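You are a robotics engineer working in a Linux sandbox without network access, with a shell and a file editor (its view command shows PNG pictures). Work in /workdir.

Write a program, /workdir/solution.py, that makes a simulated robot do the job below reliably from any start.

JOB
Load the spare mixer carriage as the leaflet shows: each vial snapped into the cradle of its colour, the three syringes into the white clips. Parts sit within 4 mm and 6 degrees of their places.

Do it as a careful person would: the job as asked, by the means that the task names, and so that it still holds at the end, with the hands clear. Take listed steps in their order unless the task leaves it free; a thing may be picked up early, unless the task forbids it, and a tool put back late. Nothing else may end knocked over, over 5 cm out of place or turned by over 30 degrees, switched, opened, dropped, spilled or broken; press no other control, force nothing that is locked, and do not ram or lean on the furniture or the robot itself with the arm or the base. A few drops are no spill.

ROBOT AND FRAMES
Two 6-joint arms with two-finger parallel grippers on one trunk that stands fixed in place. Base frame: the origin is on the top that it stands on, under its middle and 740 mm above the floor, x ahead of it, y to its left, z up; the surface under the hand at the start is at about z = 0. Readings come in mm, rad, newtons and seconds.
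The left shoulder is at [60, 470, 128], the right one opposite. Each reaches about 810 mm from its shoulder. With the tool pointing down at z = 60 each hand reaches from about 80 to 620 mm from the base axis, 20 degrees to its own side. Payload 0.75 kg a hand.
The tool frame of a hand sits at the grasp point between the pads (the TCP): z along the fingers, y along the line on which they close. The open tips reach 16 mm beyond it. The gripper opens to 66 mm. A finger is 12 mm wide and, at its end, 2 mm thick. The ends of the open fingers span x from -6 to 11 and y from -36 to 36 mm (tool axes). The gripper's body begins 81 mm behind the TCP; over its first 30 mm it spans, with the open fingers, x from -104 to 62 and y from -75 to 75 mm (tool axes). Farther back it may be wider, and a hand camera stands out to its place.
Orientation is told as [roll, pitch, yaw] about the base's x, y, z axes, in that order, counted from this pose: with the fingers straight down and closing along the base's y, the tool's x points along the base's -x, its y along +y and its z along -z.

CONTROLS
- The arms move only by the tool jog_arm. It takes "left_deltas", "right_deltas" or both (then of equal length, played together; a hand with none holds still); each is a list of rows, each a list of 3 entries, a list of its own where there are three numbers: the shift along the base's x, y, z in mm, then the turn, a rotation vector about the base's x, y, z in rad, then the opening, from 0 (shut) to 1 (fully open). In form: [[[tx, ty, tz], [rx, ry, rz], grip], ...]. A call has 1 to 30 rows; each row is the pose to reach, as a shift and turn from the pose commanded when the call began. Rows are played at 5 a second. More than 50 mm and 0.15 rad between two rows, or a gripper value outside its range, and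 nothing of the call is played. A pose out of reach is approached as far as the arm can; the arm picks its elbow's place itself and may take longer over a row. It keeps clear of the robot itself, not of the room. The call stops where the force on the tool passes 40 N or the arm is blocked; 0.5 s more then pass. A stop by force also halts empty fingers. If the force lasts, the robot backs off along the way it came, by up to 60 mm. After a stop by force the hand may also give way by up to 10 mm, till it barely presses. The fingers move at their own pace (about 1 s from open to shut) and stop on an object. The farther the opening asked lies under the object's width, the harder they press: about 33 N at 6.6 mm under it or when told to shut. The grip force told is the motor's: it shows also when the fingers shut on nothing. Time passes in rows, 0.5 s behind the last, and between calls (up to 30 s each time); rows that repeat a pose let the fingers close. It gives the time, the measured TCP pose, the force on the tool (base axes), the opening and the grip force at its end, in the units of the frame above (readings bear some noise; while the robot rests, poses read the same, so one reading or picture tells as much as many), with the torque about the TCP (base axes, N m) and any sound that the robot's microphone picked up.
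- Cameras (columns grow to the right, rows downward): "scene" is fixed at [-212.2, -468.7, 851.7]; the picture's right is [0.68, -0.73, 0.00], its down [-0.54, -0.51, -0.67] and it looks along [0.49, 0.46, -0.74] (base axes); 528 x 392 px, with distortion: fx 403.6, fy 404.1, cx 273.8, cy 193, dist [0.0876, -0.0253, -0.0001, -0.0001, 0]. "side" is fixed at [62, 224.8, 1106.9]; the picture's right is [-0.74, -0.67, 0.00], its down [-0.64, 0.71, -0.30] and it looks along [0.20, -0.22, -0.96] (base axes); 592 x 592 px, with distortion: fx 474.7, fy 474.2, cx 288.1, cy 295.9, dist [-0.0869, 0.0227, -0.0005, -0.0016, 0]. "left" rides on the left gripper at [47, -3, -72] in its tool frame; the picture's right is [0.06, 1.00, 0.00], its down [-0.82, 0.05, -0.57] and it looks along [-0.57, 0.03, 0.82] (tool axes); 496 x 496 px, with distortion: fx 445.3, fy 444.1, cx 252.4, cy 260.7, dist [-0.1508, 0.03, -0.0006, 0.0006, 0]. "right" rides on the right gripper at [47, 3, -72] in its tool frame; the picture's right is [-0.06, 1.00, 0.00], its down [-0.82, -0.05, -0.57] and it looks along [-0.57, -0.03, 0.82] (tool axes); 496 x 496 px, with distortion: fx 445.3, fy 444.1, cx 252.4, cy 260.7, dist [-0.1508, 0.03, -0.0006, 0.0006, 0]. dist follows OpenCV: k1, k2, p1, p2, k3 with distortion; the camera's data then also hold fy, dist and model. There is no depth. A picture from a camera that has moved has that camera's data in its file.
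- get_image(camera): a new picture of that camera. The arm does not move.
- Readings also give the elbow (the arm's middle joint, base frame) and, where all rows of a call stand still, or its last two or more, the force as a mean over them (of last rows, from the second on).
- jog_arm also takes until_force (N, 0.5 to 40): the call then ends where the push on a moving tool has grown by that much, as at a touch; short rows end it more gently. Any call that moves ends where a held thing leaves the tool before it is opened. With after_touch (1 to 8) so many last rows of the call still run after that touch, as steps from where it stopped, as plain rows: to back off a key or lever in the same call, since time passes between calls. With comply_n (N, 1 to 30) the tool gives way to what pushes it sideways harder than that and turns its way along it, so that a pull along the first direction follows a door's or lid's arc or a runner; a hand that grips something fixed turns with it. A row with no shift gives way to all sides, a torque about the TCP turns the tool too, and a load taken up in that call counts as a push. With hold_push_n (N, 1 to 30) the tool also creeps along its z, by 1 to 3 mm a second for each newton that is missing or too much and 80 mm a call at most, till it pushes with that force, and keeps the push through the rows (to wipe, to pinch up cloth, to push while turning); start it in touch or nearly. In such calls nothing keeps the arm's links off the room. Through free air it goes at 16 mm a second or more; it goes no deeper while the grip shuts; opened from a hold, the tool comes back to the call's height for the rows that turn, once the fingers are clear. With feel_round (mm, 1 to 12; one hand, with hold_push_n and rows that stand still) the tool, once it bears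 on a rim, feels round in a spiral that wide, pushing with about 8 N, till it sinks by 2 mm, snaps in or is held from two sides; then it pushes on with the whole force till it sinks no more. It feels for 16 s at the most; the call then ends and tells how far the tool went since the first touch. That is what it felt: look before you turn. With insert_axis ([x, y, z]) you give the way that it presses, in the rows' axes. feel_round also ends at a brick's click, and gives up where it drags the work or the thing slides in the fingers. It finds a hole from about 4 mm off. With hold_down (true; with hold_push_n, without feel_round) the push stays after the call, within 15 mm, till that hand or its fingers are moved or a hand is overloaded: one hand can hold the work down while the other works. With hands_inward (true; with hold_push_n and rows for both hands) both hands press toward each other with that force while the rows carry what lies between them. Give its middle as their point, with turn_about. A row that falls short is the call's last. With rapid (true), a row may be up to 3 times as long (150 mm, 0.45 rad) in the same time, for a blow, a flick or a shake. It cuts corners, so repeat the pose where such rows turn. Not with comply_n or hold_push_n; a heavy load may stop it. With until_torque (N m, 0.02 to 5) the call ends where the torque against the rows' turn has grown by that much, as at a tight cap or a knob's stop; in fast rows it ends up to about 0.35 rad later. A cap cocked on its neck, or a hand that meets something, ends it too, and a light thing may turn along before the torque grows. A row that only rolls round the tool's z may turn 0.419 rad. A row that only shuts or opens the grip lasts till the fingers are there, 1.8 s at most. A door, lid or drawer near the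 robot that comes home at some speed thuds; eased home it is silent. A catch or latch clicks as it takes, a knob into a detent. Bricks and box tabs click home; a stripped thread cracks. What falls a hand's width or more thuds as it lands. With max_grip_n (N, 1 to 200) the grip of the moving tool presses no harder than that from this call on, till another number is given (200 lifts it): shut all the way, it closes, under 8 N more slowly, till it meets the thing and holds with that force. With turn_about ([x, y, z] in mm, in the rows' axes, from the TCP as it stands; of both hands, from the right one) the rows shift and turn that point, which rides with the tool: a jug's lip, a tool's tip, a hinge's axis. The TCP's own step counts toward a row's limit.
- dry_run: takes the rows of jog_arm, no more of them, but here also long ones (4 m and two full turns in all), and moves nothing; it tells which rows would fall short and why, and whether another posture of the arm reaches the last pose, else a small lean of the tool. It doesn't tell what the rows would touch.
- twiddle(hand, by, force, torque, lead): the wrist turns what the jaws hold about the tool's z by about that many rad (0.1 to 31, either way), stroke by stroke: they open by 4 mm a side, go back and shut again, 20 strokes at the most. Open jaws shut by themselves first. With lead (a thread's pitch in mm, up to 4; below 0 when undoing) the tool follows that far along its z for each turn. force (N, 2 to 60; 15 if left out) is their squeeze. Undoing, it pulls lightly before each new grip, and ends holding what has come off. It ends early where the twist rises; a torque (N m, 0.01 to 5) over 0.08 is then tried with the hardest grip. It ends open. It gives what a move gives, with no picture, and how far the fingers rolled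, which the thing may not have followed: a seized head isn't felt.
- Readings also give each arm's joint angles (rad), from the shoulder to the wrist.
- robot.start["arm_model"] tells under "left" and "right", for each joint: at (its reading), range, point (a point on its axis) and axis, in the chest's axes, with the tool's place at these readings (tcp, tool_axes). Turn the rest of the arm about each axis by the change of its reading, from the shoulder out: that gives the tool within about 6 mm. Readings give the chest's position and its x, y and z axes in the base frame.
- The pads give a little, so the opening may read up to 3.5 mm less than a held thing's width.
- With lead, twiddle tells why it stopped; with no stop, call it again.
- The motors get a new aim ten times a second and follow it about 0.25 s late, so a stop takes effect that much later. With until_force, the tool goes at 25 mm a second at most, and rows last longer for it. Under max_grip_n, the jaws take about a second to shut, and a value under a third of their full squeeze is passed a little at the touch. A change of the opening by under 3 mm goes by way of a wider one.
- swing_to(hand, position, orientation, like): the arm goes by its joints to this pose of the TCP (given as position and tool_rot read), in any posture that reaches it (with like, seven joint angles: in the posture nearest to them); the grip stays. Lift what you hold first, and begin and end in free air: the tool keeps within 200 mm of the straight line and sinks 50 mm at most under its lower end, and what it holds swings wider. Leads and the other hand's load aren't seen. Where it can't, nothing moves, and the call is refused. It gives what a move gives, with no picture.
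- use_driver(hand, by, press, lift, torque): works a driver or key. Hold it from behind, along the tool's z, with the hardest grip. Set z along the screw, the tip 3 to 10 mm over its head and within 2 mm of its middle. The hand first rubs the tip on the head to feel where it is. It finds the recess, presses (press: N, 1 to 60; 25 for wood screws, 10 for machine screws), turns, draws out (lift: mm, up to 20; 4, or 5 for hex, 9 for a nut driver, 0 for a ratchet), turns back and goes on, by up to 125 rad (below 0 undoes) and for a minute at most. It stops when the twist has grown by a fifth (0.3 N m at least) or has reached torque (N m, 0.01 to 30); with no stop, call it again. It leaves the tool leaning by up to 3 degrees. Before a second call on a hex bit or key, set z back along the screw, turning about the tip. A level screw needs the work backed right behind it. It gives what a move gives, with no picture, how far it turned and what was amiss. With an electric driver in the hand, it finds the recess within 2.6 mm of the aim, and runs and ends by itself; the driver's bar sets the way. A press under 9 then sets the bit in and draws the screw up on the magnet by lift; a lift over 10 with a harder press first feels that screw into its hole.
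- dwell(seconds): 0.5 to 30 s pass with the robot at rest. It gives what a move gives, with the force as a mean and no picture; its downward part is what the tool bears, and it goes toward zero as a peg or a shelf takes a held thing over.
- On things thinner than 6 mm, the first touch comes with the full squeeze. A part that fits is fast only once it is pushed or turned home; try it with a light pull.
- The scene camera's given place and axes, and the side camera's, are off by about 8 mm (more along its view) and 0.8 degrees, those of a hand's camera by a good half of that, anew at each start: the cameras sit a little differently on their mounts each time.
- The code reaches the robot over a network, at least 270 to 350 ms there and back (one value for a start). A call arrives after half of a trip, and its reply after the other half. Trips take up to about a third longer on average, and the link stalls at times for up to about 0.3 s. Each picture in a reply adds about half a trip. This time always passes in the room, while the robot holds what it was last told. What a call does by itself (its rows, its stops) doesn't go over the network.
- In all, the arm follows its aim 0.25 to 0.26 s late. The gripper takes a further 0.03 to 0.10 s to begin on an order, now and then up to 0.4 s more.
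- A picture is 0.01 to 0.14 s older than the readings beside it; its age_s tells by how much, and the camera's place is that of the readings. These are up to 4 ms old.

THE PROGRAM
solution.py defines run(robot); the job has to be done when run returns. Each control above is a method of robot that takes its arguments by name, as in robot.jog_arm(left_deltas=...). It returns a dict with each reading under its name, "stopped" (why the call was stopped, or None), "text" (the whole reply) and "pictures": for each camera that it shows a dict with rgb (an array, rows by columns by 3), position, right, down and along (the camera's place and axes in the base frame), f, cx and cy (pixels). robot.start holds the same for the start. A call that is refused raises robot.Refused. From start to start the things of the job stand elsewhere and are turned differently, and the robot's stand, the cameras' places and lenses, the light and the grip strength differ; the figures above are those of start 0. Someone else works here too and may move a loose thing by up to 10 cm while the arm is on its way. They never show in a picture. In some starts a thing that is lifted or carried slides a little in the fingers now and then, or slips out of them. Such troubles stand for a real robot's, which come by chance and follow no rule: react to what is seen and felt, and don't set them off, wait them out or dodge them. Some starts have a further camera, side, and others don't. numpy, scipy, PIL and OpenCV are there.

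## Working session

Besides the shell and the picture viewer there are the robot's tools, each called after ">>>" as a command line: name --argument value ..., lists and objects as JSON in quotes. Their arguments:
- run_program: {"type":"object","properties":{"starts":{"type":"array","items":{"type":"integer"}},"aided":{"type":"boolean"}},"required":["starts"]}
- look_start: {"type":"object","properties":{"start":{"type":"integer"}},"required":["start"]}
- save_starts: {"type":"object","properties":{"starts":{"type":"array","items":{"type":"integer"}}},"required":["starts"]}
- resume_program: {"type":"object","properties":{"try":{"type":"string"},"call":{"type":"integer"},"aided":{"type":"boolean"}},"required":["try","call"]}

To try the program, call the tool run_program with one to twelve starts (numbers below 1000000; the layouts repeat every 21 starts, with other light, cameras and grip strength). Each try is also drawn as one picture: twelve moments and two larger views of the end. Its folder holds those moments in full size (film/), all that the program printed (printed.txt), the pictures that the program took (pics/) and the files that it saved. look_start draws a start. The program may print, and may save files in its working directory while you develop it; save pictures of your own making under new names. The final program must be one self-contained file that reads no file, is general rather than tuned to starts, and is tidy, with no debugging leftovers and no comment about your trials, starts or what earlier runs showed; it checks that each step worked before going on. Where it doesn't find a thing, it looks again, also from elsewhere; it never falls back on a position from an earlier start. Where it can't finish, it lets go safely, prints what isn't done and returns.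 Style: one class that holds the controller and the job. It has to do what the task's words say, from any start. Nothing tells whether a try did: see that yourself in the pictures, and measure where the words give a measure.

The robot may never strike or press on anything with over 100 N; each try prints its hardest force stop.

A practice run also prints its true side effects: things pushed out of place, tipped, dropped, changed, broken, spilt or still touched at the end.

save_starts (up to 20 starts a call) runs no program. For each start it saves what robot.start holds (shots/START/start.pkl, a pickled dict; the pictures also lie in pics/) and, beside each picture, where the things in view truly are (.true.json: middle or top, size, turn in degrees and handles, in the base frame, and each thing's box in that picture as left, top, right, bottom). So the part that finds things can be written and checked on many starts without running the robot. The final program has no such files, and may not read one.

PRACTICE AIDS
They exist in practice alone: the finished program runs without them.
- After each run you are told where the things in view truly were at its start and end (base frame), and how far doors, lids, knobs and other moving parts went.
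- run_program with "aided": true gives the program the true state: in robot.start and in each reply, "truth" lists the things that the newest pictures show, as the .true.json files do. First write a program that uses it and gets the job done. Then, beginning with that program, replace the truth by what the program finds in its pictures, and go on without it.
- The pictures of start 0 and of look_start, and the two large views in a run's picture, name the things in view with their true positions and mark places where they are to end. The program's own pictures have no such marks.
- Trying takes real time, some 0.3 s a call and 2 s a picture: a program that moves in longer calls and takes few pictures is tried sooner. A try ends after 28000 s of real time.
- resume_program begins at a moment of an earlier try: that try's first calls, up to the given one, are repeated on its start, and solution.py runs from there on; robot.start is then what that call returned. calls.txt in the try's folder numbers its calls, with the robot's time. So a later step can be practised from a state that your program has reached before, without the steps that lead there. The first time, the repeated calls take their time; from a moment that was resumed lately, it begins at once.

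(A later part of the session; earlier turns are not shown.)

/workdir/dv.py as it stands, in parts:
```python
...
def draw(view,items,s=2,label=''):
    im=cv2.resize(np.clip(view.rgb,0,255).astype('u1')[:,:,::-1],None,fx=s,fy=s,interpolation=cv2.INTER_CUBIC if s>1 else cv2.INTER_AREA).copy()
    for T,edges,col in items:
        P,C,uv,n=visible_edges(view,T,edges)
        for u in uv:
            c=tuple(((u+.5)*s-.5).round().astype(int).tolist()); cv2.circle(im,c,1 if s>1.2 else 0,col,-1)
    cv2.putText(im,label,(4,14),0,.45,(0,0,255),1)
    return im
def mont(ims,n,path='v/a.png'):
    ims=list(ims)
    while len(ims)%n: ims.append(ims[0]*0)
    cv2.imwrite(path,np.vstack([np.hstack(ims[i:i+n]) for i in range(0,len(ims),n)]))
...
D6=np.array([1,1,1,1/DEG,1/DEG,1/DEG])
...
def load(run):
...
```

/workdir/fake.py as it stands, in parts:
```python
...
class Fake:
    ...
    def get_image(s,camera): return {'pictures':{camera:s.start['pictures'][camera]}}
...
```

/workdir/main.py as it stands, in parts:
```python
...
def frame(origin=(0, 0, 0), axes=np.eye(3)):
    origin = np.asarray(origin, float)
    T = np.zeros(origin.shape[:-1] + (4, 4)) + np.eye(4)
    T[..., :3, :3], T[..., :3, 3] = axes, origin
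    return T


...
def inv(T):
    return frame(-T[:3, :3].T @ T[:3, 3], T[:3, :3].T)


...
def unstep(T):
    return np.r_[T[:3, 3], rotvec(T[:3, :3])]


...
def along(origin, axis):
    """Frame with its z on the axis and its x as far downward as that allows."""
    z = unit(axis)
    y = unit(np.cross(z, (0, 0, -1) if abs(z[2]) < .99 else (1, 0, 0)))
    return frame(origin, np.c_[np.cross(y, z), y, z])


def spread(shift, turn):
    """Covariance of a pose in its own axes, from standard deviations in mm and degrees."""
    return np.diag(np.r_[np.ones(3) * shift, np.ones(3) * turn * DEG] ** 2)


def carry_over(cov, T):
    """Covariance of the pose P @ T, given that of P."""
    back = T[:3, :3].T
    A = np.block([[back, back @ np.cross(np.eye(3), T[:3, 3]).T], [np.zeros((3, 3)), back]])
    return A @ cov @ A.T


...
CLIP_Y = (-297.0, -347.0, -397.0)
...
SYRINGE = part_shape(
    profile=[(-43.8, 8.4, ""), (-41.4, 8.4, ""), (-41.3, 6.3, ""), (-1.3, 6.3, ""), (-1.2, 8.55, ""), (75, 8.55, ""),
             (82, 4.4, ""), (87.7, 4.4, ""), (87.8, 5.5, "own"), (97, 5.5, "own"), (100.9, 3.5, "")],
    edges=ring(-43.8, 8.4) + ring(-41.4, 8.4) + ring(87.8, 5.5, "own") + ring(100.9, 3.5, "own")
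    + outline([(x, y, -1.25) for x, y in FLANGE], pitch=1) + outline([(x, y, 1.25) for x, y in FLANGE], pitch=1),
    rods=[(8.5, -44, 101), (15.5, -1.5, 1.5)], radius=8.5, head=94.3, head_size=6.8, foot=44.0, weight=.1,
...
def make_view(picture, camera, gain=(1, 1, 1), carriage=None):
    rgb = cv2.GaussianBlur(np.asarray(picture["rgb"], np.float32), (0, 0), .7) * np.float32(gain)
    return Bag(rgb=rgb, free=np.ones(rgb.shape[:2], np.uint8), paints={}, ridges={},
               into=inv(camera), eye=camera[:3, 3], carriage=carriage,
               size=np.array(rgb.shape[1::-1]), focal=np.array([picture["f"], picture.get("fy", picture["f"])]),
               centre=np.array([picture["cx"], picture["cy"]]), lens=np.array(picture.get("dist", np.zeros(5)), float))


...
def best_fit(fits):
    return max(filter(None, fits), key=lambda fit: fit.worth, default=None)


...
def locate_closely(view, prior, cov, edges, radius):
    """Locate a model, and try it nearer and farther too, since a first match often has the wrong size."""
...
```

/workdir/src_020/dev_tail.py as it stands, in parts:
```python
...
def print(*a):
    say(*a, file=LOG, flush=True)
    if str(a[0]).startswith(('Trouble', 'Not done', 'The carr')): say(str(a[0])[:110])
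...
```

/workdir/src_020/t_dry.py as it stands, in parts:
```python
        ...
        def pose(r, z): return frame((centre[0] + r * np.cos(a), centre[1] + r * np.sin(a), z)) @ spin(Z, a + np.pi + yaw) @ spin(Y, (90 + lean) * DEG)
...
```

>>> run_program --starts '[2105,4206,6308,8409,210012,420013,630014,840015,945018]'

```text
start 2105: the program ran to its end; ended at 785 s after 349 calls; force stops 0; side effects: none; picture: runs/024_start2105/film.png
truly, at the start (base frame, mm): green-capped vial middle [245.0, 122.0, 55.0], turned -140.0 degrees; yellow-capped vial middle [151.0, 170.0, 55.0], turned 140.0 degrees; red-capped vial middle [551.0, 349.0, 55.0], turned 156.0 degrees; blue-capped vial middle [410.0, 252.0, 55.0], turned -113.0 degrees; diluent syringe middle [242.0, -280.0, 9.0], turned -94.0 degrees; diluent syringe middle [454.0, -288.0, 9.0], turned -95.0 degrees; diluent syringe middle [476.0, -444.0, 9.0], turned -112.0 degrees; yellow cradle right clip middle [366.0, 79.0, 82.0], turned to -0.0 degrees (shut 0.0, open 14.0); red cradle left clip middle [366.0, 56.0, 82.0], turned to -0.0 degrees (shut 0.0, open 14.0); yellow cradle left clip middle [366.0, 133.0, 82.0], turned to -0.0 degrees (shut 0.0, open 14.0); green cradle right clip middle [366.0, 156.0, 82.0], turned to -0.0 degrees (shut 0.0, open 14.0); red cradle right clip middle [366.0, 2.0, 82.0], turned to -0.0 degrees (shut 0.0, open 14.0); blue cradle left clip middle [366.0, -21.0, 82.0], turned to -0.0 degrees (shut 0.0, open 14.0); green cradle left clip middle [366.0, 210.0, 82.0], turned to -0.0 degrees (shut 0.0, open 14.0); carriage second clip right jaw middle [303.0, -174.0, 68.0], turned to -0.0 degrees (shut 0.0, open 14.0); carriage third clip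 left jaw middle [303.0, -204.0, 68.0], turned to -0.0 degrees (shut 0.0, open 14.0)
truly, at the end (base frame, mm): green-capped vial middle [327.0, 183.0, 75.0], turned 90.0 degrees; yellow-capped vial middle [327.0, 106.0, 74.0], turned -90.0 degrees; red-capped vial middle [327.0, 29.0, 74.0], turned 90.0 degrees; blue-capped vial middle [326.0, -48.0, 74.0], turned -90.0 degrees; diluent syringe middle [335.0, -214.0, 71.0], turned -90.0 degrees; diluent syringe middle [334.0, -164.0, 71.0], turned -90.0 degrees; diluent syringe middle [334.0, -114.0, 71.0], turned -90.0 degrees; carriage third clip right jaw middle [303.0, -224.0, 68.0], turned to -0.0 degrees (shut 0.0, open 14.0); carriage third clip left jaw middle [303.0, -204.0, 68.0], turned to -0.0 degrees (shut 0.0, open 14.0); green cradle left clip middle [366.0, 210.0, 82.0], turned to -0.0 degrees (shut 0.0, open 14.0)
truly, parts that move: yellow cradle right clip turns from 0 (shut) to 14 (open) degrees: -0 at the start, -0 to 4.4 on the way, -0 at the end; red cradle left clip turns from 0 (shut) to 14 (open) degrees: -0 at the start, -0 to 4.5 on the way, -0 at the end; yellow cradle left clip turns from 0 (shut) to 14 (open) degrees: -0 at the start, -0 to 5.3 on the way, -0 at the end; green cradle right clip turns from 0 (shut) to 14 (open) degrees: -0 at the start, -0 to 5 on the way, -0 at the end; red cradle right clip turns from 0 (shut) to 14 (open) degrees: -0 at the start, -0 to 4 on the way, -0 at the end; blue cradle left clip turns from 0 (shut) to 14 (open) degrees: -0 at the start, -0 to 7 on the way, -0 at the end; green cradle left clip turns from 0 (shut) to 14 (open) degrees: -0 at the start, -0 to 4.8 on the way, -0 at the end; carriage second clip right jaw turns from 0 (shut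) to 14 (open) degrees: -0 at the start, -0 to 3.6 on the way, -0 at the end
The carriage is loaded.

start 4206: the program ran to its end; ended at 858 s after 350 calls; force stops 0; side effects: none; picture: runs/024_start4206/film.png
truly, at the start (base frame, mm): green-capped vial middle [218.0, 425.0, 55.0], turned 81.0 degrees; yellow-capped vial middle [559.0, 328.0, 55.0], turned 94.0 degrees; red-capped vial middle [502.0, 459.0, 55.0], turned 172.0 degrees; blue-capped vial middle [252.0, 221.0, 55.0], turned -154.0 degrees; diluent syringe middle [315.0, -240.0, 9.0], turned -74.0 degrees; diluent syringe middle [504.0, -294.0, 9.0], turned -67.0 degrees; diluent syringe middle [271.0, -374.0, 9.0], turned -57.0 degrees; carriage third clip right jaw middle [353.0, -174.0, 68.0], turned to -0.0 degrees (shut 0.0, open 14.0); carriage third clip left jaw middle [353.0, -154.0, 68.0], turned to -0.0 degrees (shut 0.0, open 14.0); carriage second clip right jaw middle [353.0, -124.0, 68.0], turned to -0.0 degrees (shut 0.0, open 14.0); carriage second clip left jaw middle [353.0, -104.0, 68.0], turned to -0.0 degrees (shut 0.0, open 14.0); carriage first clip right jaw middle [353.0, -74.0, 68.0], turned to -0.0 degrees (shut 0.0, open 14.0)
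truly, at the end (base frame, mm): green-capped vial middle [377.0, 233.0, 75.0], turned 90.0 degrees; yellow-capped vial middle [376.0, 156.0, 74.0], turned 90.0 degrees; red-capped vial middle [376.0, 79.0, 74.0], turned 90.0 degrees; blue-capped vial middle [377.0, 2.0, 74.0], turned 90.0 degrees; diluent syringe middle [386.0, -164.0, 71.0], turned -90.0 degrees; diluent syringe middle [385.0, -114.0, 71.0], turned -90.0 degrees; diluent syringe middle [386.0, -64.0, 71.0], turned -90.0 degrees; green cradle left clip middle [416.0, 260.0, 82.0], turned to -0.0 degrees (shut 0.0, open 14.0)
truly, parts that move: carriage third clip right jaw turns from 0 (shut) to 14 (open) degrees: -0 at the start, -0 to 0.3 on the way, -0 at the end; carriage third clip left jaw turns from 0 (shut) to 14 (open) degrees: -0 at the start, -0 to 2.5 on the way, -0 at the end; carriage second clip right jaw turns from 0 (shut) to 14 (open) degrees: -0 at the start, -0 to 3.5 on the way, -0 at the end; carriage second clip left jaw turns from 0 (shut) to 14 (open) degrees: -0 at the start, -0 to 2.2 on the way, -0 at the end; carriage first clip right jaw turns from 0 (shut) to 14 (open) degrees: -0 at the start, -0 to 0.1 on the way, -0 at the end; green cradle left clip turns from 0 (shut) to 14 (open) degrees: -0 at the start, -0 to 5.4 on the way, -0 at the end; green cradle right clip turns from 0 (shut) to 14 (open) degrees: -0 at the start, -0 to 5.1 on the way, -0 at the end; yellow cradle left clip turns from 0 (shut) to 14 (open) degrees: -0 at the start, -0 to 4.8 on the way, -0 at the end
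The carriage is loaded.

start 6308: the program ran to its end; ended at 727 s after 312 calls; force stops 0; side effects: none; picture: runs/024_start6308/film.png
truly, at the start (base frame, mm): green-capped vial middle [361.0, 386.0, 55.0], turned 121.0 degrees; yellow-capped vial middle [101.0, 259.0, 55.0], turned -179.0 degrees; red-capped vial middle [120.0, 149.0, 55.0], turned 142.0 degrees; blue-capped vial middle [212.0, 391.0, 55.0], turned -154.0 degrees; diluent syringe middle [105.0, -210.0, 9.0], turned -59.0 degrees; diluent syringe middle [343.0, -341.0, 9.0], turned -74.0 degrees; diluent syringe middle [244.0, -460.0, 9.0], turned -81.0 degrees; leaflet middle [432.0, -27.0, 133.0], turned -98.0 degrees; blue cradle left clip middle [266.0, -21.0, 82.0], turned to -0.0 degrees (shut 0.0, open 14.0); blue cradle right clip middle [266.0, -75.0, 82.0], turned to -0.0 degrees (shut 0.0, open 14.0)
truly, at the end (base frame, mm): green-capped vial middle [227.0, 183.0, 74.0], turned 90.0 degrees; yellow-capped vial middle [227.0, 106.0, 75.0], turned 90.0 degrees; red-capped vial middle [227.0, 29.0, 74.0], turned -90.0 degrees; blue-capped vial middle [227.0, -48.0, 74.0], turned -90.0 degrees; diluent syringe middle [234.0, -114.0, 71.0], turned -90.0 degrees; diluent syringe middle [234.0, -164.0, 71.0], turned -90.0 degrees; diluent syringe middle [235.0, -214.0, 71.0], turned -90.0 degrees; green cradle left clip middle [266.0, 210.0, 82.0], turned to -0.0 degrees (shut 0.0, open 14.0)
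truly, parts that move: blue cradle left clip turns from 0 (shut) to 14 (open) degrees: -0 at the start, -0 to 4 on the way, -0 at the end; blue cradle right clip turns from 0 (shut) to 14 (open) degrees: -0 at the start, -0 to 4.4 on the way, -0 at the end; green cradle left clip turns from 0 (shut) to 14 (open) degrees: -0 at the start, -0 to 3.8 on the way, -0 at the end; green cradle right clip turns from 0 (shut) to 14 (open) degrees: -0 at the start, -0 to 5 on the way, -0 at the end; yellow cradle left clip turns from 0 (shut) to 14 (open) degrees: -0 at the start, -0 to 5 on the way, -0 at the end; yellow cradle right clip turns from 0 (shut) to 14 (open) degrees: -0 at the start, -0 to 4 on the way, -0 at the end; red cradle left clip turns from 0 (shut) to 14 (open) degrees: -0 at the start, -0 to 5.3 on the way, -0 at the end; red cradle right clip turns from 0 (shut) to 14 (open) degrees: -0 at the start, -0 to 3.7 on the way, -0 at the end
The carriage is loaded.

start 8409: the program ran to its end; ended at 744 s after 325 calls; force stops 0; side effects: none; picture: runs/024_start8409/film.png
truly, at the start (base frame, mm): green-capped vial middle [270.0, 397.0, 55.0], turned -177.0 degrees; yellow-capped vial middle [499.0, -12.0, 55.0], turned -154.0 degrees; red-capped vial middle [481.0, 235.0, 55.0], turned -22.0 degrees; blue-capped vial middle [429.0, 561.0, 55.0], turned 72.0 degrees; diluent syringe middle [524.0, -124.0, 9.0], turned -113.0 degrees; diluent syringe middle [505.0, -263.0, 9.0], turned -103.0 degrees; diluent syringe middle [292.0, -377.0, 9.0], turned -103.0 degrees; carriage second clip left jaw middle [353.0, -104.0, 68.0], turned to -0.0 degrees (shut 0.0, open 14.0); carriage second clip right jaw middle [353.0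, -124.0, 68.0], turned to -0.0 degrees (shut 0.0, open 14.0); carriage first clip right jaw middle [353.0, -74.0, 68.0], turned to -0.0 degrees (shut 0.0, open 14.0); carriage third clip left jaw middle [353.0, -154.0, 68.0], turned to -0.0 degrees (shut 0.0, open 14.0); carriage first clip left jaw middle [353.0, -54.0, 68.0], turned to -0.0 degrees (shut 0.0, open 14.0); carriage third clip right jaw middle [353.0, -174.0, 68.0], turned to -0.0 degrees (shut 0.0, open 14.0); blue cradle right clip middle [416.0, -25.0, 82.0], turned to -0.0 degrees (shut 0.0, open 14.0); blue cradle left clip middle [416.0, 29.0, 82.0], turned to -0.0 degrees (shut 0.0, open 14.0); red cradle right clip middle [416.0, 52.0, 82.0], turned to -0.0 degrees (shut 0.0, open 14.0)
truly, at the end (base frame, mm): green-capped vial middle [377.0, 233.0, 75.0], turned 90.0 degrees; yellow-capped vial middle [377.0, 156.0, 75.0], turned 90.0 degrees; red-capped vial middle [377.0, 79.0, 75.0], turned -90.0 degrees; blue-capped vial middle [376.0, 2.0, 74.0], turned 90.0 degrees; diluent syringe middle [385.0, -64.0, 71.0], turned -90.0 degrees; diluent syringe middle [385.0, -164.0, 71.0], turned -90.0 degrees; diluent syringe middle [384.0, -114.0, 71.0], turned -90.0 degrees; green cradle left clip middle [416.0, 260.0, 82.0], turned to -0.0 degrees (shut 0.0, open 14.0); green cradle right clip middle [416.0, 206.0, 82.0], turned to -0.0 degrees (shut 0.0, open 14.0)
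truly, parts that move: carriage second clip left jaw turns from 0 (shut) to 14 (open) degrees: -0 at the start, -0 to 0.5 on the way, -0 at the end; carriage second clip right jaw turns from 0 (shut) to 14 (open) degrees: -0 at the start, -0 to -0 on the way, -0 at the end; carriage first clip right jaw turns from 0 (shut) to 14 (open) degrees: -0 at the start, -0 to 0.4 on the way, -0 at the end; carriage third clip left jaw turns from 0 (shut) to 14 (open) degrees: -0 at the start, -0 to 0.1 on the way, -0 at the end; carriage first clip left jaw turns from 0 (shut) to 14 (open) degrees: -0 at the start, -0 to 1.4 on the way, -0 at the end; carriage third clip right jaw turns from 0 (shut) to 14 (open) degrees: -0 at the start, -0 to -0 on the way, -0 at the end; blue cradle right clip turns from 0 (shut) to 14 (open) degrees: -0 at the start, -0 to 6.3 on the way, -0 at the end; blue cradle left clip turns from 0 (shut) to 14 (open) degrees: -0 at the start, -0 to 6.1 on the way, -0 at the end
The carriage is loaded.

start 210012: the program ran to its end; ended at 747 s after 320 calls; force stops 0; side effects: none; picture: runs/024_start210012/film.png
truly, at the start (base frame, mm): green-capped vial middle [261.0, 287.0, 55.0], turned -98.0 degrees; yellow-capped vial middle [245.0, 20.0, 55.0], turned 145.0 degrees; red-capped vial middle [436.0, 79.0, 55.0], turned -137.0 degrees; blue-capped vial middle [467.0, 340.0, 55.0], turned -109.0 degrees; diluent syringe middle [257.0, -277.0, 9.0], turned -100.0 degrees; diluent syringe middle [365.0, -351.0, 9.0], turned -84.0 degrees; diluent syringe middle [414.0, -449.0, 9.0], turned -79.0 degrees; red cradle left clip middle [366.0, 56.0, 82.0], turned to -0.0 degrees (shut 0.0, open 14.0); yellow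 cradle right clip middle [366.0, 79.0, 82.0], turned to -0.0 degrees (shut 0.0, open 14.0); red cradle right clip middle [366.0, 2.0, 82.0], turned to -0.0 degrees (shut 0.0, open 14.0); blue cradle left clip middle [366.0, -21.0, 82.0], turned to -0.0 degrees (shut 0.0, open 14.0); yellow cradle left clip middle [366.0, 133.0, 82.0], turned to -0.0 degrees (shut 0.0, open 14.0); green cradle right clip middle [366.0, 156.0, 82.0], turned to -0.0 degrees (shut 0.0, open 14.0); carriage third clip right jaw middle [303.0, -224.0, 68.0], turned to -0.0 degrees (shut 0.0, open 14.0); blue cradle right clip middle [366.0, -75.0, 82.0], turned to -0.0 degrees (shut 0.0, open 14.0); carriage third clip left jaw middle [303.0, -204.0, 68.0], turned to -0.0 degrees (shut 0.0, open 14.0)
truly, at the end (base frame, mm): green-capped vial middle [327.0, 183.0, 74.0], turned 90.0 degrees; yellow-capped vial middle [327.0, 106.0, 74.0], turned -90.0 degrees; red-capped vial middle [326.0, 29.0, 74.0], turned 90.0 degrees; blue-capped vial middle [325.0, -48.0, 74.0], turned 90.0 degrees; diluent syringe middle [336.0, -214.0, 71.0], turned -90.0 degrees; diluent syringe middle [334.0, -114.0, 71.0], turned -90.0 degrees; diluent syringe middle [335.0, -164.0, 71.0], turned -90.0 degrees; carriage third clip right jaw middle [303.0, -224.0, 68.0], turned to -0.0 degrees (shut 0.0, open 14.0); green cradle left clip middle [366.0, 210.0, 82.0], turned to -0.0 degrees (shut 0.0, open 14.0); carriage third clip left jaw middle [303.0, -204.0, 68.0], turned to -0.0 degrees (shut 0.0, open 14.0)
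truly, parts that move: red cradle left clip turns from 0 (shut) to 14 (open) degrees: -0 at the start, -0 to 5.9 on the way, -0 at the end; yellow cradle right clip turns from 0 (shut) to 14 (open) degrees: -0 at the start, -0 to 3.2 on the way, -0 at the end; red cradle right clip turns from 0 (shut) to 14 (open) degrees: -0 at the start, -0 to 5.9 on the way, -0 at the end; blue cradle left clip turns from 0 (shut) to 14 (open) degrees: -0 at the start, -0 to 6.9 on the way, -0 at the end; yellow cradle left clip turns from 0 (shut) to 14 (open) degrees: -0 at the start, -0 to 5.4 on the way, -0 at the end; green cradle right clip turns from 0 (shut) to 14 (open) degrees: -0 at the start, -0 to 3.3 on the way, -0 at the end; carriage third clip right jaw turns from 0 (shut) to 14 (open) degrees: -0 at the start, -0 to 0.8 on the way, -0 at the end; blue cradle right clip turns from 0 (shut) to 14 (open) degrees: -0 at the start, -0 to 5.5 on the way, -0 at the end
The carriage is loaded.

start 420013: the program ran to its end; ended at 915 s after 394 calls; force stops 0; side effects: none; picture: runs/024_start420013/film.png
truly, at the start (base frame, mm): green-capped vial middle [176.0, 328.0, 55.0], turned -61.0 degrees; yellow-capped vial middle [421.0, 356.0, 55.0], turned -92.0 degrees; red-capped vial middle [130.0, 86.0, 55.0], turned 39.0 degrees; blue-capped vial middle [280.0, 358.0, 55.0], turned 86.0 degrees; diluent syringe middle [221.0, -222.0, 9.0], turned -80.0 degrees; diluent syringe middle [392.0, -295.0, 9.0], turned -107.0 degrees; diluent syringe middle [155.0, -353.0, 9.0], turned -98.0 degrees; red cradle left clip middle [316.0, 106.0, 82.0], turned to -0.0 degrees (shut 0.0, open 14.0); red cradle right clip middle [316.0, 52.0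, 82.0], turned to -0.0 degrees (shut 0.0, open 14.0); yellow cradle right clip middle [316.0, 129.0, 82.0], turned to -0.0 degrees (shut 0.0, open 14.0); blue cradle left clip middle [316.0, 29.0, 82.0], turned to -0.0 degrees (shut 0.0, open 14.0); carriage third clip right jaw middle [253.0, -174.0, 68.0], turned to -0.0 degrees (shut 0.0, open 14.0); carriage second clip right jaw middle [253.0, -124.0, 68.0], turned to -0.0 degrees (shut 0.0, open 14.0); yellow cradle left clip middle [316.0, 183.0, 82.0], turned to -0.0 degrees (shut 0.0, open 14.0); carriage second clip left jaw middle [253.0, -104.0, 68.0], turned to -0.0 degrees (shut 0.0, open 14.0); blue cradle right clip middle [316.0, -25.0, 82.0], turned to -0.0 degrees (shut 0.0, open 14.0)
truly, at the end (base frame, mm): green-capped vial middle [277.0, 233.0, 74.0], turned 90.0 degrees; yellow-capped vial middle [277.0, 156.0, 74.0], turned -90.0 degrees; red-capped vial middle [277.0, 79.0, 74.0], turned -90.0 degrees; blue-capped vial middle [274.0, 2.0, 74.0], turned 90.0 degrees; diluent syringe middle [284.0, -114.0, 71.0], turned -90.0 degrees; diluent syringe middle [284.0, -64.0, 71.0], turned -90.0 degrees; diluent syringe middle [285.0, -165.0, 71.0], turned -91.0 degrees; green cradle left clip middle [316.0, 260.0, 82.0], turned to -0.0 degrees (shut 0.0, open 14.0); green cradle right clip middle [316.0, 206.0, 82.0], turned to -0.0 degrees (shut 0.0, open 14.0)
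truly, parts that move: red cradle left clip turns from 0 (shut) to 14 (open) degrees: -0 at the start, -0 to 5.5 on the way, -0 at the end; red cradle right clip turns from 0 (shut) to 14 (open) degrees: -0 at the start, -0 to 3.7 on the way, -0 at the end; yellow cradle right clip turns from 0 (shut) to 14 (open) degrees: -0 at the start, -0 to 3.3 on the way, -0 at the end; blue cradle left clip turns from 0 (shut) to 14 (open) degrees: -0 at the start, -0 to 5.3 on the way, -0 at the end; carriage third clip right jaw turns from 0 (shut) to 14 (open) degrees: -0 at the start, -0 to 1.5 on the way, -0 at the end; carriage second clip right jaw turns from 0 (shut) to 14 (open) degrees: -0 at the start, -0 to 0.6 on the way, -0 at the end; yellow cradle left clip turns from 0 (shut) to 14 (open) degrees: -0 at the start, -0 to 5.4 on the way, -0 at the end; carriage second clip left jaw turns from 0 (shut) to 14 (open) degrees: -0 at the start, -0 to -0 on the way, -0 at the end
Not done, not in place: syringe.

start 630014: the program ran to its end; ended at 808 s after 351 calls; force stops 0; side effects: load syringe is still touched; picture: runs/024_start630014/film.png
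truly, at the start (base frame, mm): green-capped vial middle [465.0, 486.0, 55.0], turned 62.0 degrees; yellow-capped vial middle [465.0, 41.0, 55.0], turned -69.0 degrees; red-capped vial middle [358.0, 337.0, 55.0], turned 169.0 degrees; blue-capped vial middle [526.0, 238.0, 55.0], turned 113.0 degrees; diluent syringe middle [480.0, -116.0, 9.0], turned -53.0 degrees; diluent syringe middle [315.0, -276.0, 9.0], turned -71.0 degrees; diluent syringe middle [487.0, -336.0, 9.0], turned -114.0 degrees; green cradle left clip middle [416.0, 260.0, 82.0], turned to -0.0 degrees (shut 0.0, open 14.0); carriage first clip left jaw middle [353.0, -54.0, 68.0], turned to -0.0 degrees (shut 0.0, open 14.0); green cradle right clip middle [416.0, 206.0, 82.0], turned to -0.0 degrees (shut 0.0, open 14.0); carriage first clip right jaw middle [353.0, -74.0, 68.0], turned to -0.0 degrees (shut 0.0, open 14.0); blue cradle right clip middle [416.0, -25.0, 82.0], turned to -0.0 degrees (shut 0.0, open 14.0); carriage second clip left jaw middle [353.0, -104.0, 68.0], turned to -0.0 degrees (shut 0.0, open 14.0); yellow cradle left clip middle [416.0, 183.0, 82.0], turned to -0.0 degrees (shut 0.0, open 14.0); carriage second clip right jaw middle [353.0, -124.0, 68.0], turned to -0.0 degrees (shut 0.0, open 14.0); blue cradle left clip middle [416.0, 29.0, 82.0], turned to -0.0 degrees (shut 0.0, open 14.0)
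truly, at the end (base frame, mm): green-capped vial middle [376.0, 233.0, 74.0], turned -90.0 degrees; yellow-capped vial middle [377.0, 156.0, 74.0], turned 90.0 degrees; red-capped vial middle [377.0, 79.0, 74.0], turned 90.0 degrees; blue-capped vial middle [377.0, 2.0, 75.0], turned 90.0 degrees; diluent syringe middle [270.0, -544.0, 325.0], turned 70.0 degrees; diluent syringe middle [315.0, -276.0, 9.0], turned -71.0 degrees; diluent syringe middle [487.0, -336.0, 9.0], turned -114.0 degrees
truly, parts that move: green cradle left clip turns from 0 (shut) to 14 (open) degrees: -0 at the start, -0 to 4.9 on the way, -0 at the end; carriage first clip left jaw turns from 0 (shut) to 14 (open) degrees: -0 at the start, -0 to -0 on the way, -0 at the end; green cradle right clip turns from 0 (shut) to 14 (open) degrees: -0 at the start, -0 to 4.6 on the way, -0 at the end; carriage first clip right jaw turns from 0 (shut) to 14 (open) degrees: -0 at the start, -0 to -0 on the way, -0 at the end; blue cradle right clip turns from 0 (shut) to 14 (open) degrees: -0 at the start, -0 to 2.2 on the way, -0 at the end; carriage second clip left jaw turns from 0 (shut) to 14 (open) degrees: -0 at the start, -0 to -0 on the way, -0 at the end; yellow cradle left clip turns from 0 (shut) to 14 (open) degrees: -0 at the start, -0 to 6.4 on the way, -0 at the end; carriage second clip right jaw turns from 0 (shut) to 14 (open) degrees: -0 at the start, -0 to -0 on the way, -0 at the end
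Trouble: the red vial has slid too far in the fingers
Trouble: the left arm does not reach that far
Trouble: the right arm does not reach that far
Trouble: the right arm does not reach that far
Trouble: the right arm does not reach that far
Trouble: the right arm does not reach that far
Trouble: the syringe could not be loaded
Trouble: the right arm does not reach that far
Trouble: the right arm does not reach that far
Trouble: the right arm does not reach that far
Not done, not in place: syringe, syringe, syringe.

start 840015: the program ran to its end; ended at 1078 s after 479 calls; force stops 0; side effects: none; picture: runs/024_start840015/film.png
truly, at the start (base frame, mm): green-capped vial middle [566.0, 407.0, 55.0], turned -67.0 degrees; yellow-capped vial middle [459.0, 245.0, 55.0], turned 61.0 degrees; red-capped vial middle [462.0, 156.0, 55.0], turned -7.0 degrees; blue-capped vial middle [200.0, 260.0, 55.0], turned 75.0 degrees; diluent syringe middle [497.0, -297.0, 9.0], turned -81.0 degrees; diluent syringe middle [295.0, -335.0, 9.0], turned -67.0 degrees; diluent syringe middle [517.0, -426.0, 9.0], turned -53.0 degrees; carriage first clip right jaw middle [353.0, -174.0, 68.0], turned to -0.0 degrees (shut 0.0, open 14.0); carriage first clip left jaw middle [353.0, -154.0, 68.0], turned to -0.0 degrees (shut 0.0, open 14.0); carriage second clip left jaw middle [353.0, -204.0, 68.0], turned to -0.0 degrees (shut 0.0, open 14.0); carriage second clip right jaw middle [353.0, -224.0, 68.0], turned to -0.0 degrees (shut 0.0, open 14.0); carriage third clip left jaw middle [353.0, -254.0, 68.0], turned to -0.0 degrees (shut 0.0, open 14.0); blue cradle right clip middle [416.0, -125.0, 82.0], turned to -0.0 degrees (shut 0.0, open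 14.0); carriage third clip right jaw middle [353.0, -274.0, 68.0], turned to -0.0 degrees (shut 0.0, open 14.0); blue cradle left clip middle [416.0, -71.0, 82.0], turned to -0.0 degrees (shut 0.0, open 14.0); red cradle right clip middle [416.0, -48.0, 82.0], turned to -0.0 degrees (shut 0.0, open 14.0)
truly, at the end (base frame, mm): green-capped vial middle [377.0, 133.0, 74.0], turned -90.0 degrees; yellow-capped vial middle [377.0, 56.0, 74.0], turned -90.0 degrees; red-capped vial middle [376.0, -21.0, 74.0], turned 90.0 degrees; blue-capped vial middle [377.0, -98.0, 74.0], turned -90.0 degrees; diluent syringe middle [386.0, -164.0, 71.0], turned -90.0 degrees; diluent syringe middle [385.0, -264.0, 71.0], turned -90.0 degrees; diluent syringe middle [384.0, -214.0, 71.0], turned -90.0 degrees; carriage third clip left jaw middle [353.0, -254.0, 68.0], turned to -0.0 degrees (shut 0.0, open 14.0); carriage second clip left jaw middle [353.0, -204.0, 68.0], turned to -0.0 degrees (shut 0.0, open 14.0)
truly, parts that move: carriage first clip right jaw turns from 0 (shut) to 14 (open) degrees: -0 at the start, -0 to 1.3 on the way, -0 at the end; carriage first clip left jaw turns from 0 (shut) to 14 (open) degrees: -0 at the start, -0 to 1.8 on the way, -0 at the end; carriage second clip left jaw turns from 0 (shut) to 14 (open) degrees: -0 at the start, -0 to 1.2 on the way, -0 at the end; carriage second clip right jaw turns from 0 (shut) to 14 (open) degrees: -0 at the start, -0 to 2 on the way, -0 at the end; carriage third clip left jaw turns from 0 (shut) to 14 (open) degrees: -0 at the start, -0 to 1.9 on the way, -0 at the end; blue cradle right clip turns from 0 (shut) to 14 (open) degrees: -0 at the start, -0 to 6.1 on the way, -0 at the end; carriage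 third clip right jaw turns from 0 (shut) to 14 (open) degrees: -0 at the start, -0 to 0.2 on the way, -0 at the end; blue cradle left clip turns from 0 (shut) to 14 (open) degrees: -0 at the start, -0 to 3.6 on the way, -0 at the end
Trouble: the green vial has slid too far in the fingers
Trouble: the left arm was stopped in row 9 (left hand): the held thing left the tool; the commanded pose is now the measured one
The carriage is loaded.

start 945018: the program ran to its end; ended at 701 s after 310 calls; force stops 0; side effects: none; picture: runs/024_start945018/film.png
truly, at the start (base frame, mm): green-capped vial middle [92.0, 167.0, 55.0], turned 172.0 degrees; yellow-capped vial middle [410.0, 322.0, 55.0], turned -149.0 degrees; red-capped vial middle [312.0, 216.0, 55.0], turned -94.0 degrees; blue-capped vial middle [217.0, 374.0, 55.0], turned -127.0 degrees; diluent syringe middle [263.0, -196.0, 9.0], turned -83.0 degrees; diluent syringe middle [281.0, -257.0, 9.0], turned -91.0 degrees; diluent syringe middle [320.0, -333.0, 9.0], turned -102.0 degrees; red cradle right clip middle [266.0, 102.0, 82.0], turned to -0.0 degrees (shut 0.0, open 14.0); red cradle left clip middle [266.0, 156.0, 82.0], turned to -0.0 degrees (shut 0.0, open 14.0); blue cradle left clip middle [266.0, 79.0, 82.0], turned to -0.0 degrees (shut 0.0, open 14.0); yellow cradle right clip middle [266.0, 179.0, 82.0], turned to -0.0 degrees (shut 0.0, open 14.0); blue cradle right clip middle [266.0, 25.0, 82.0], turned to -0.0 degrees (shut 0.0, open 14.0); yellow cradle left clip middle [266.0, 233.0, 82.0], turned to -0.0 degrees (shut 0.0, open 14.0); green cradle right clip middle [266.0, 256.0, 82.0], turned to -0.0 degrees (shut 0.0, open 14.0); carriage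 third clip right jaw middle [203.0, -124.0, 68.0], turned to -0.0 degrees (shut 0.0, open 14.0); carriage third clip left jaw middle [203.0, -104.0, 68.0], turned to -0.0 degrees (shut 0.0, open 14.0)
truly, at the end (base frame, mm): green-capped vial middle [227.0, 283.0, 75.0], turned 90.0 degrees; yellow-capped vial middle [227.0, 206.0, 74.0], turned 90.0 degrees; red-capped vial middle [227.0, 129.0, 74.0], turned -90.0 degrees; blue-capped vial middle [226.0, 52.0, 74.0], turned 90.0 degrees; diluent syringe middle [235.0, -114.0, 71.0], turned -90.0 degrees; diluent syringe middle [235.0, -64.0, 71.0], turned -90.0 degrees; diluent syringe middle [235.0, -14.0, 71.0], turned -91.0 degrees; green cradle left clip middle [266.0, 310.0, 82.0], turned to -0.0 degrees (shut 0.0, open 14.0); green cradle right clip middle [266.0, 256.0, 82.0], turned to -0.0 degrees (shut 0.0, open 14.0); yellow cradle left clip middle [266.0, 233.0, 82.0], turned to -0.0 degrees (shut 0.0, open 14.0); yellow cradle right clip middle [266.0, 179.0, 82.0], turned to -0.0 degrees (shut 0.0, open 14.0)
truly, parts that move: red cradle right clip turns from 0 (shut) to 14 (open) degrees: -0 at the start, -0 to 4.6 on the way, -0 at the end; red cradle left clip turns from 0 (shut) to 14 (open) degrees: -0 at the start, -0 to 5.1 on the way, -0 at the end; blue cradle left clip turns from 0 (shut) to 14 (open) degrees: -0 at the start, -0 to 4.6 on the way, -0 at the end; yellow cradle right clip turns from 0 (shut) to 14 (open) degrees: -0 at the start, -0 to 4.7 on the way, -0 at the end; blue cradle right clip turns from 0 (shut) to 14 (open) degrees: -0 at the start, -0 to 3.7 on the way, -0 at the end; yellow cradle left clip turns from 0 (shut) to 14 (open) degrees: -0 at the start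, -0 to 5 on the way, -0 at the end; green cradle right clip turns from 0 (shut) to 14 (open) degrees: -0 at the start, -0 to 5.4 on the way, -0 at the end; carriage third clip right jaw turns from 0 (shut) to 14 (open) degrees: -0 at the start, -0 to 1.5 on the way, -0 at the end
The carriage is loaded.
```

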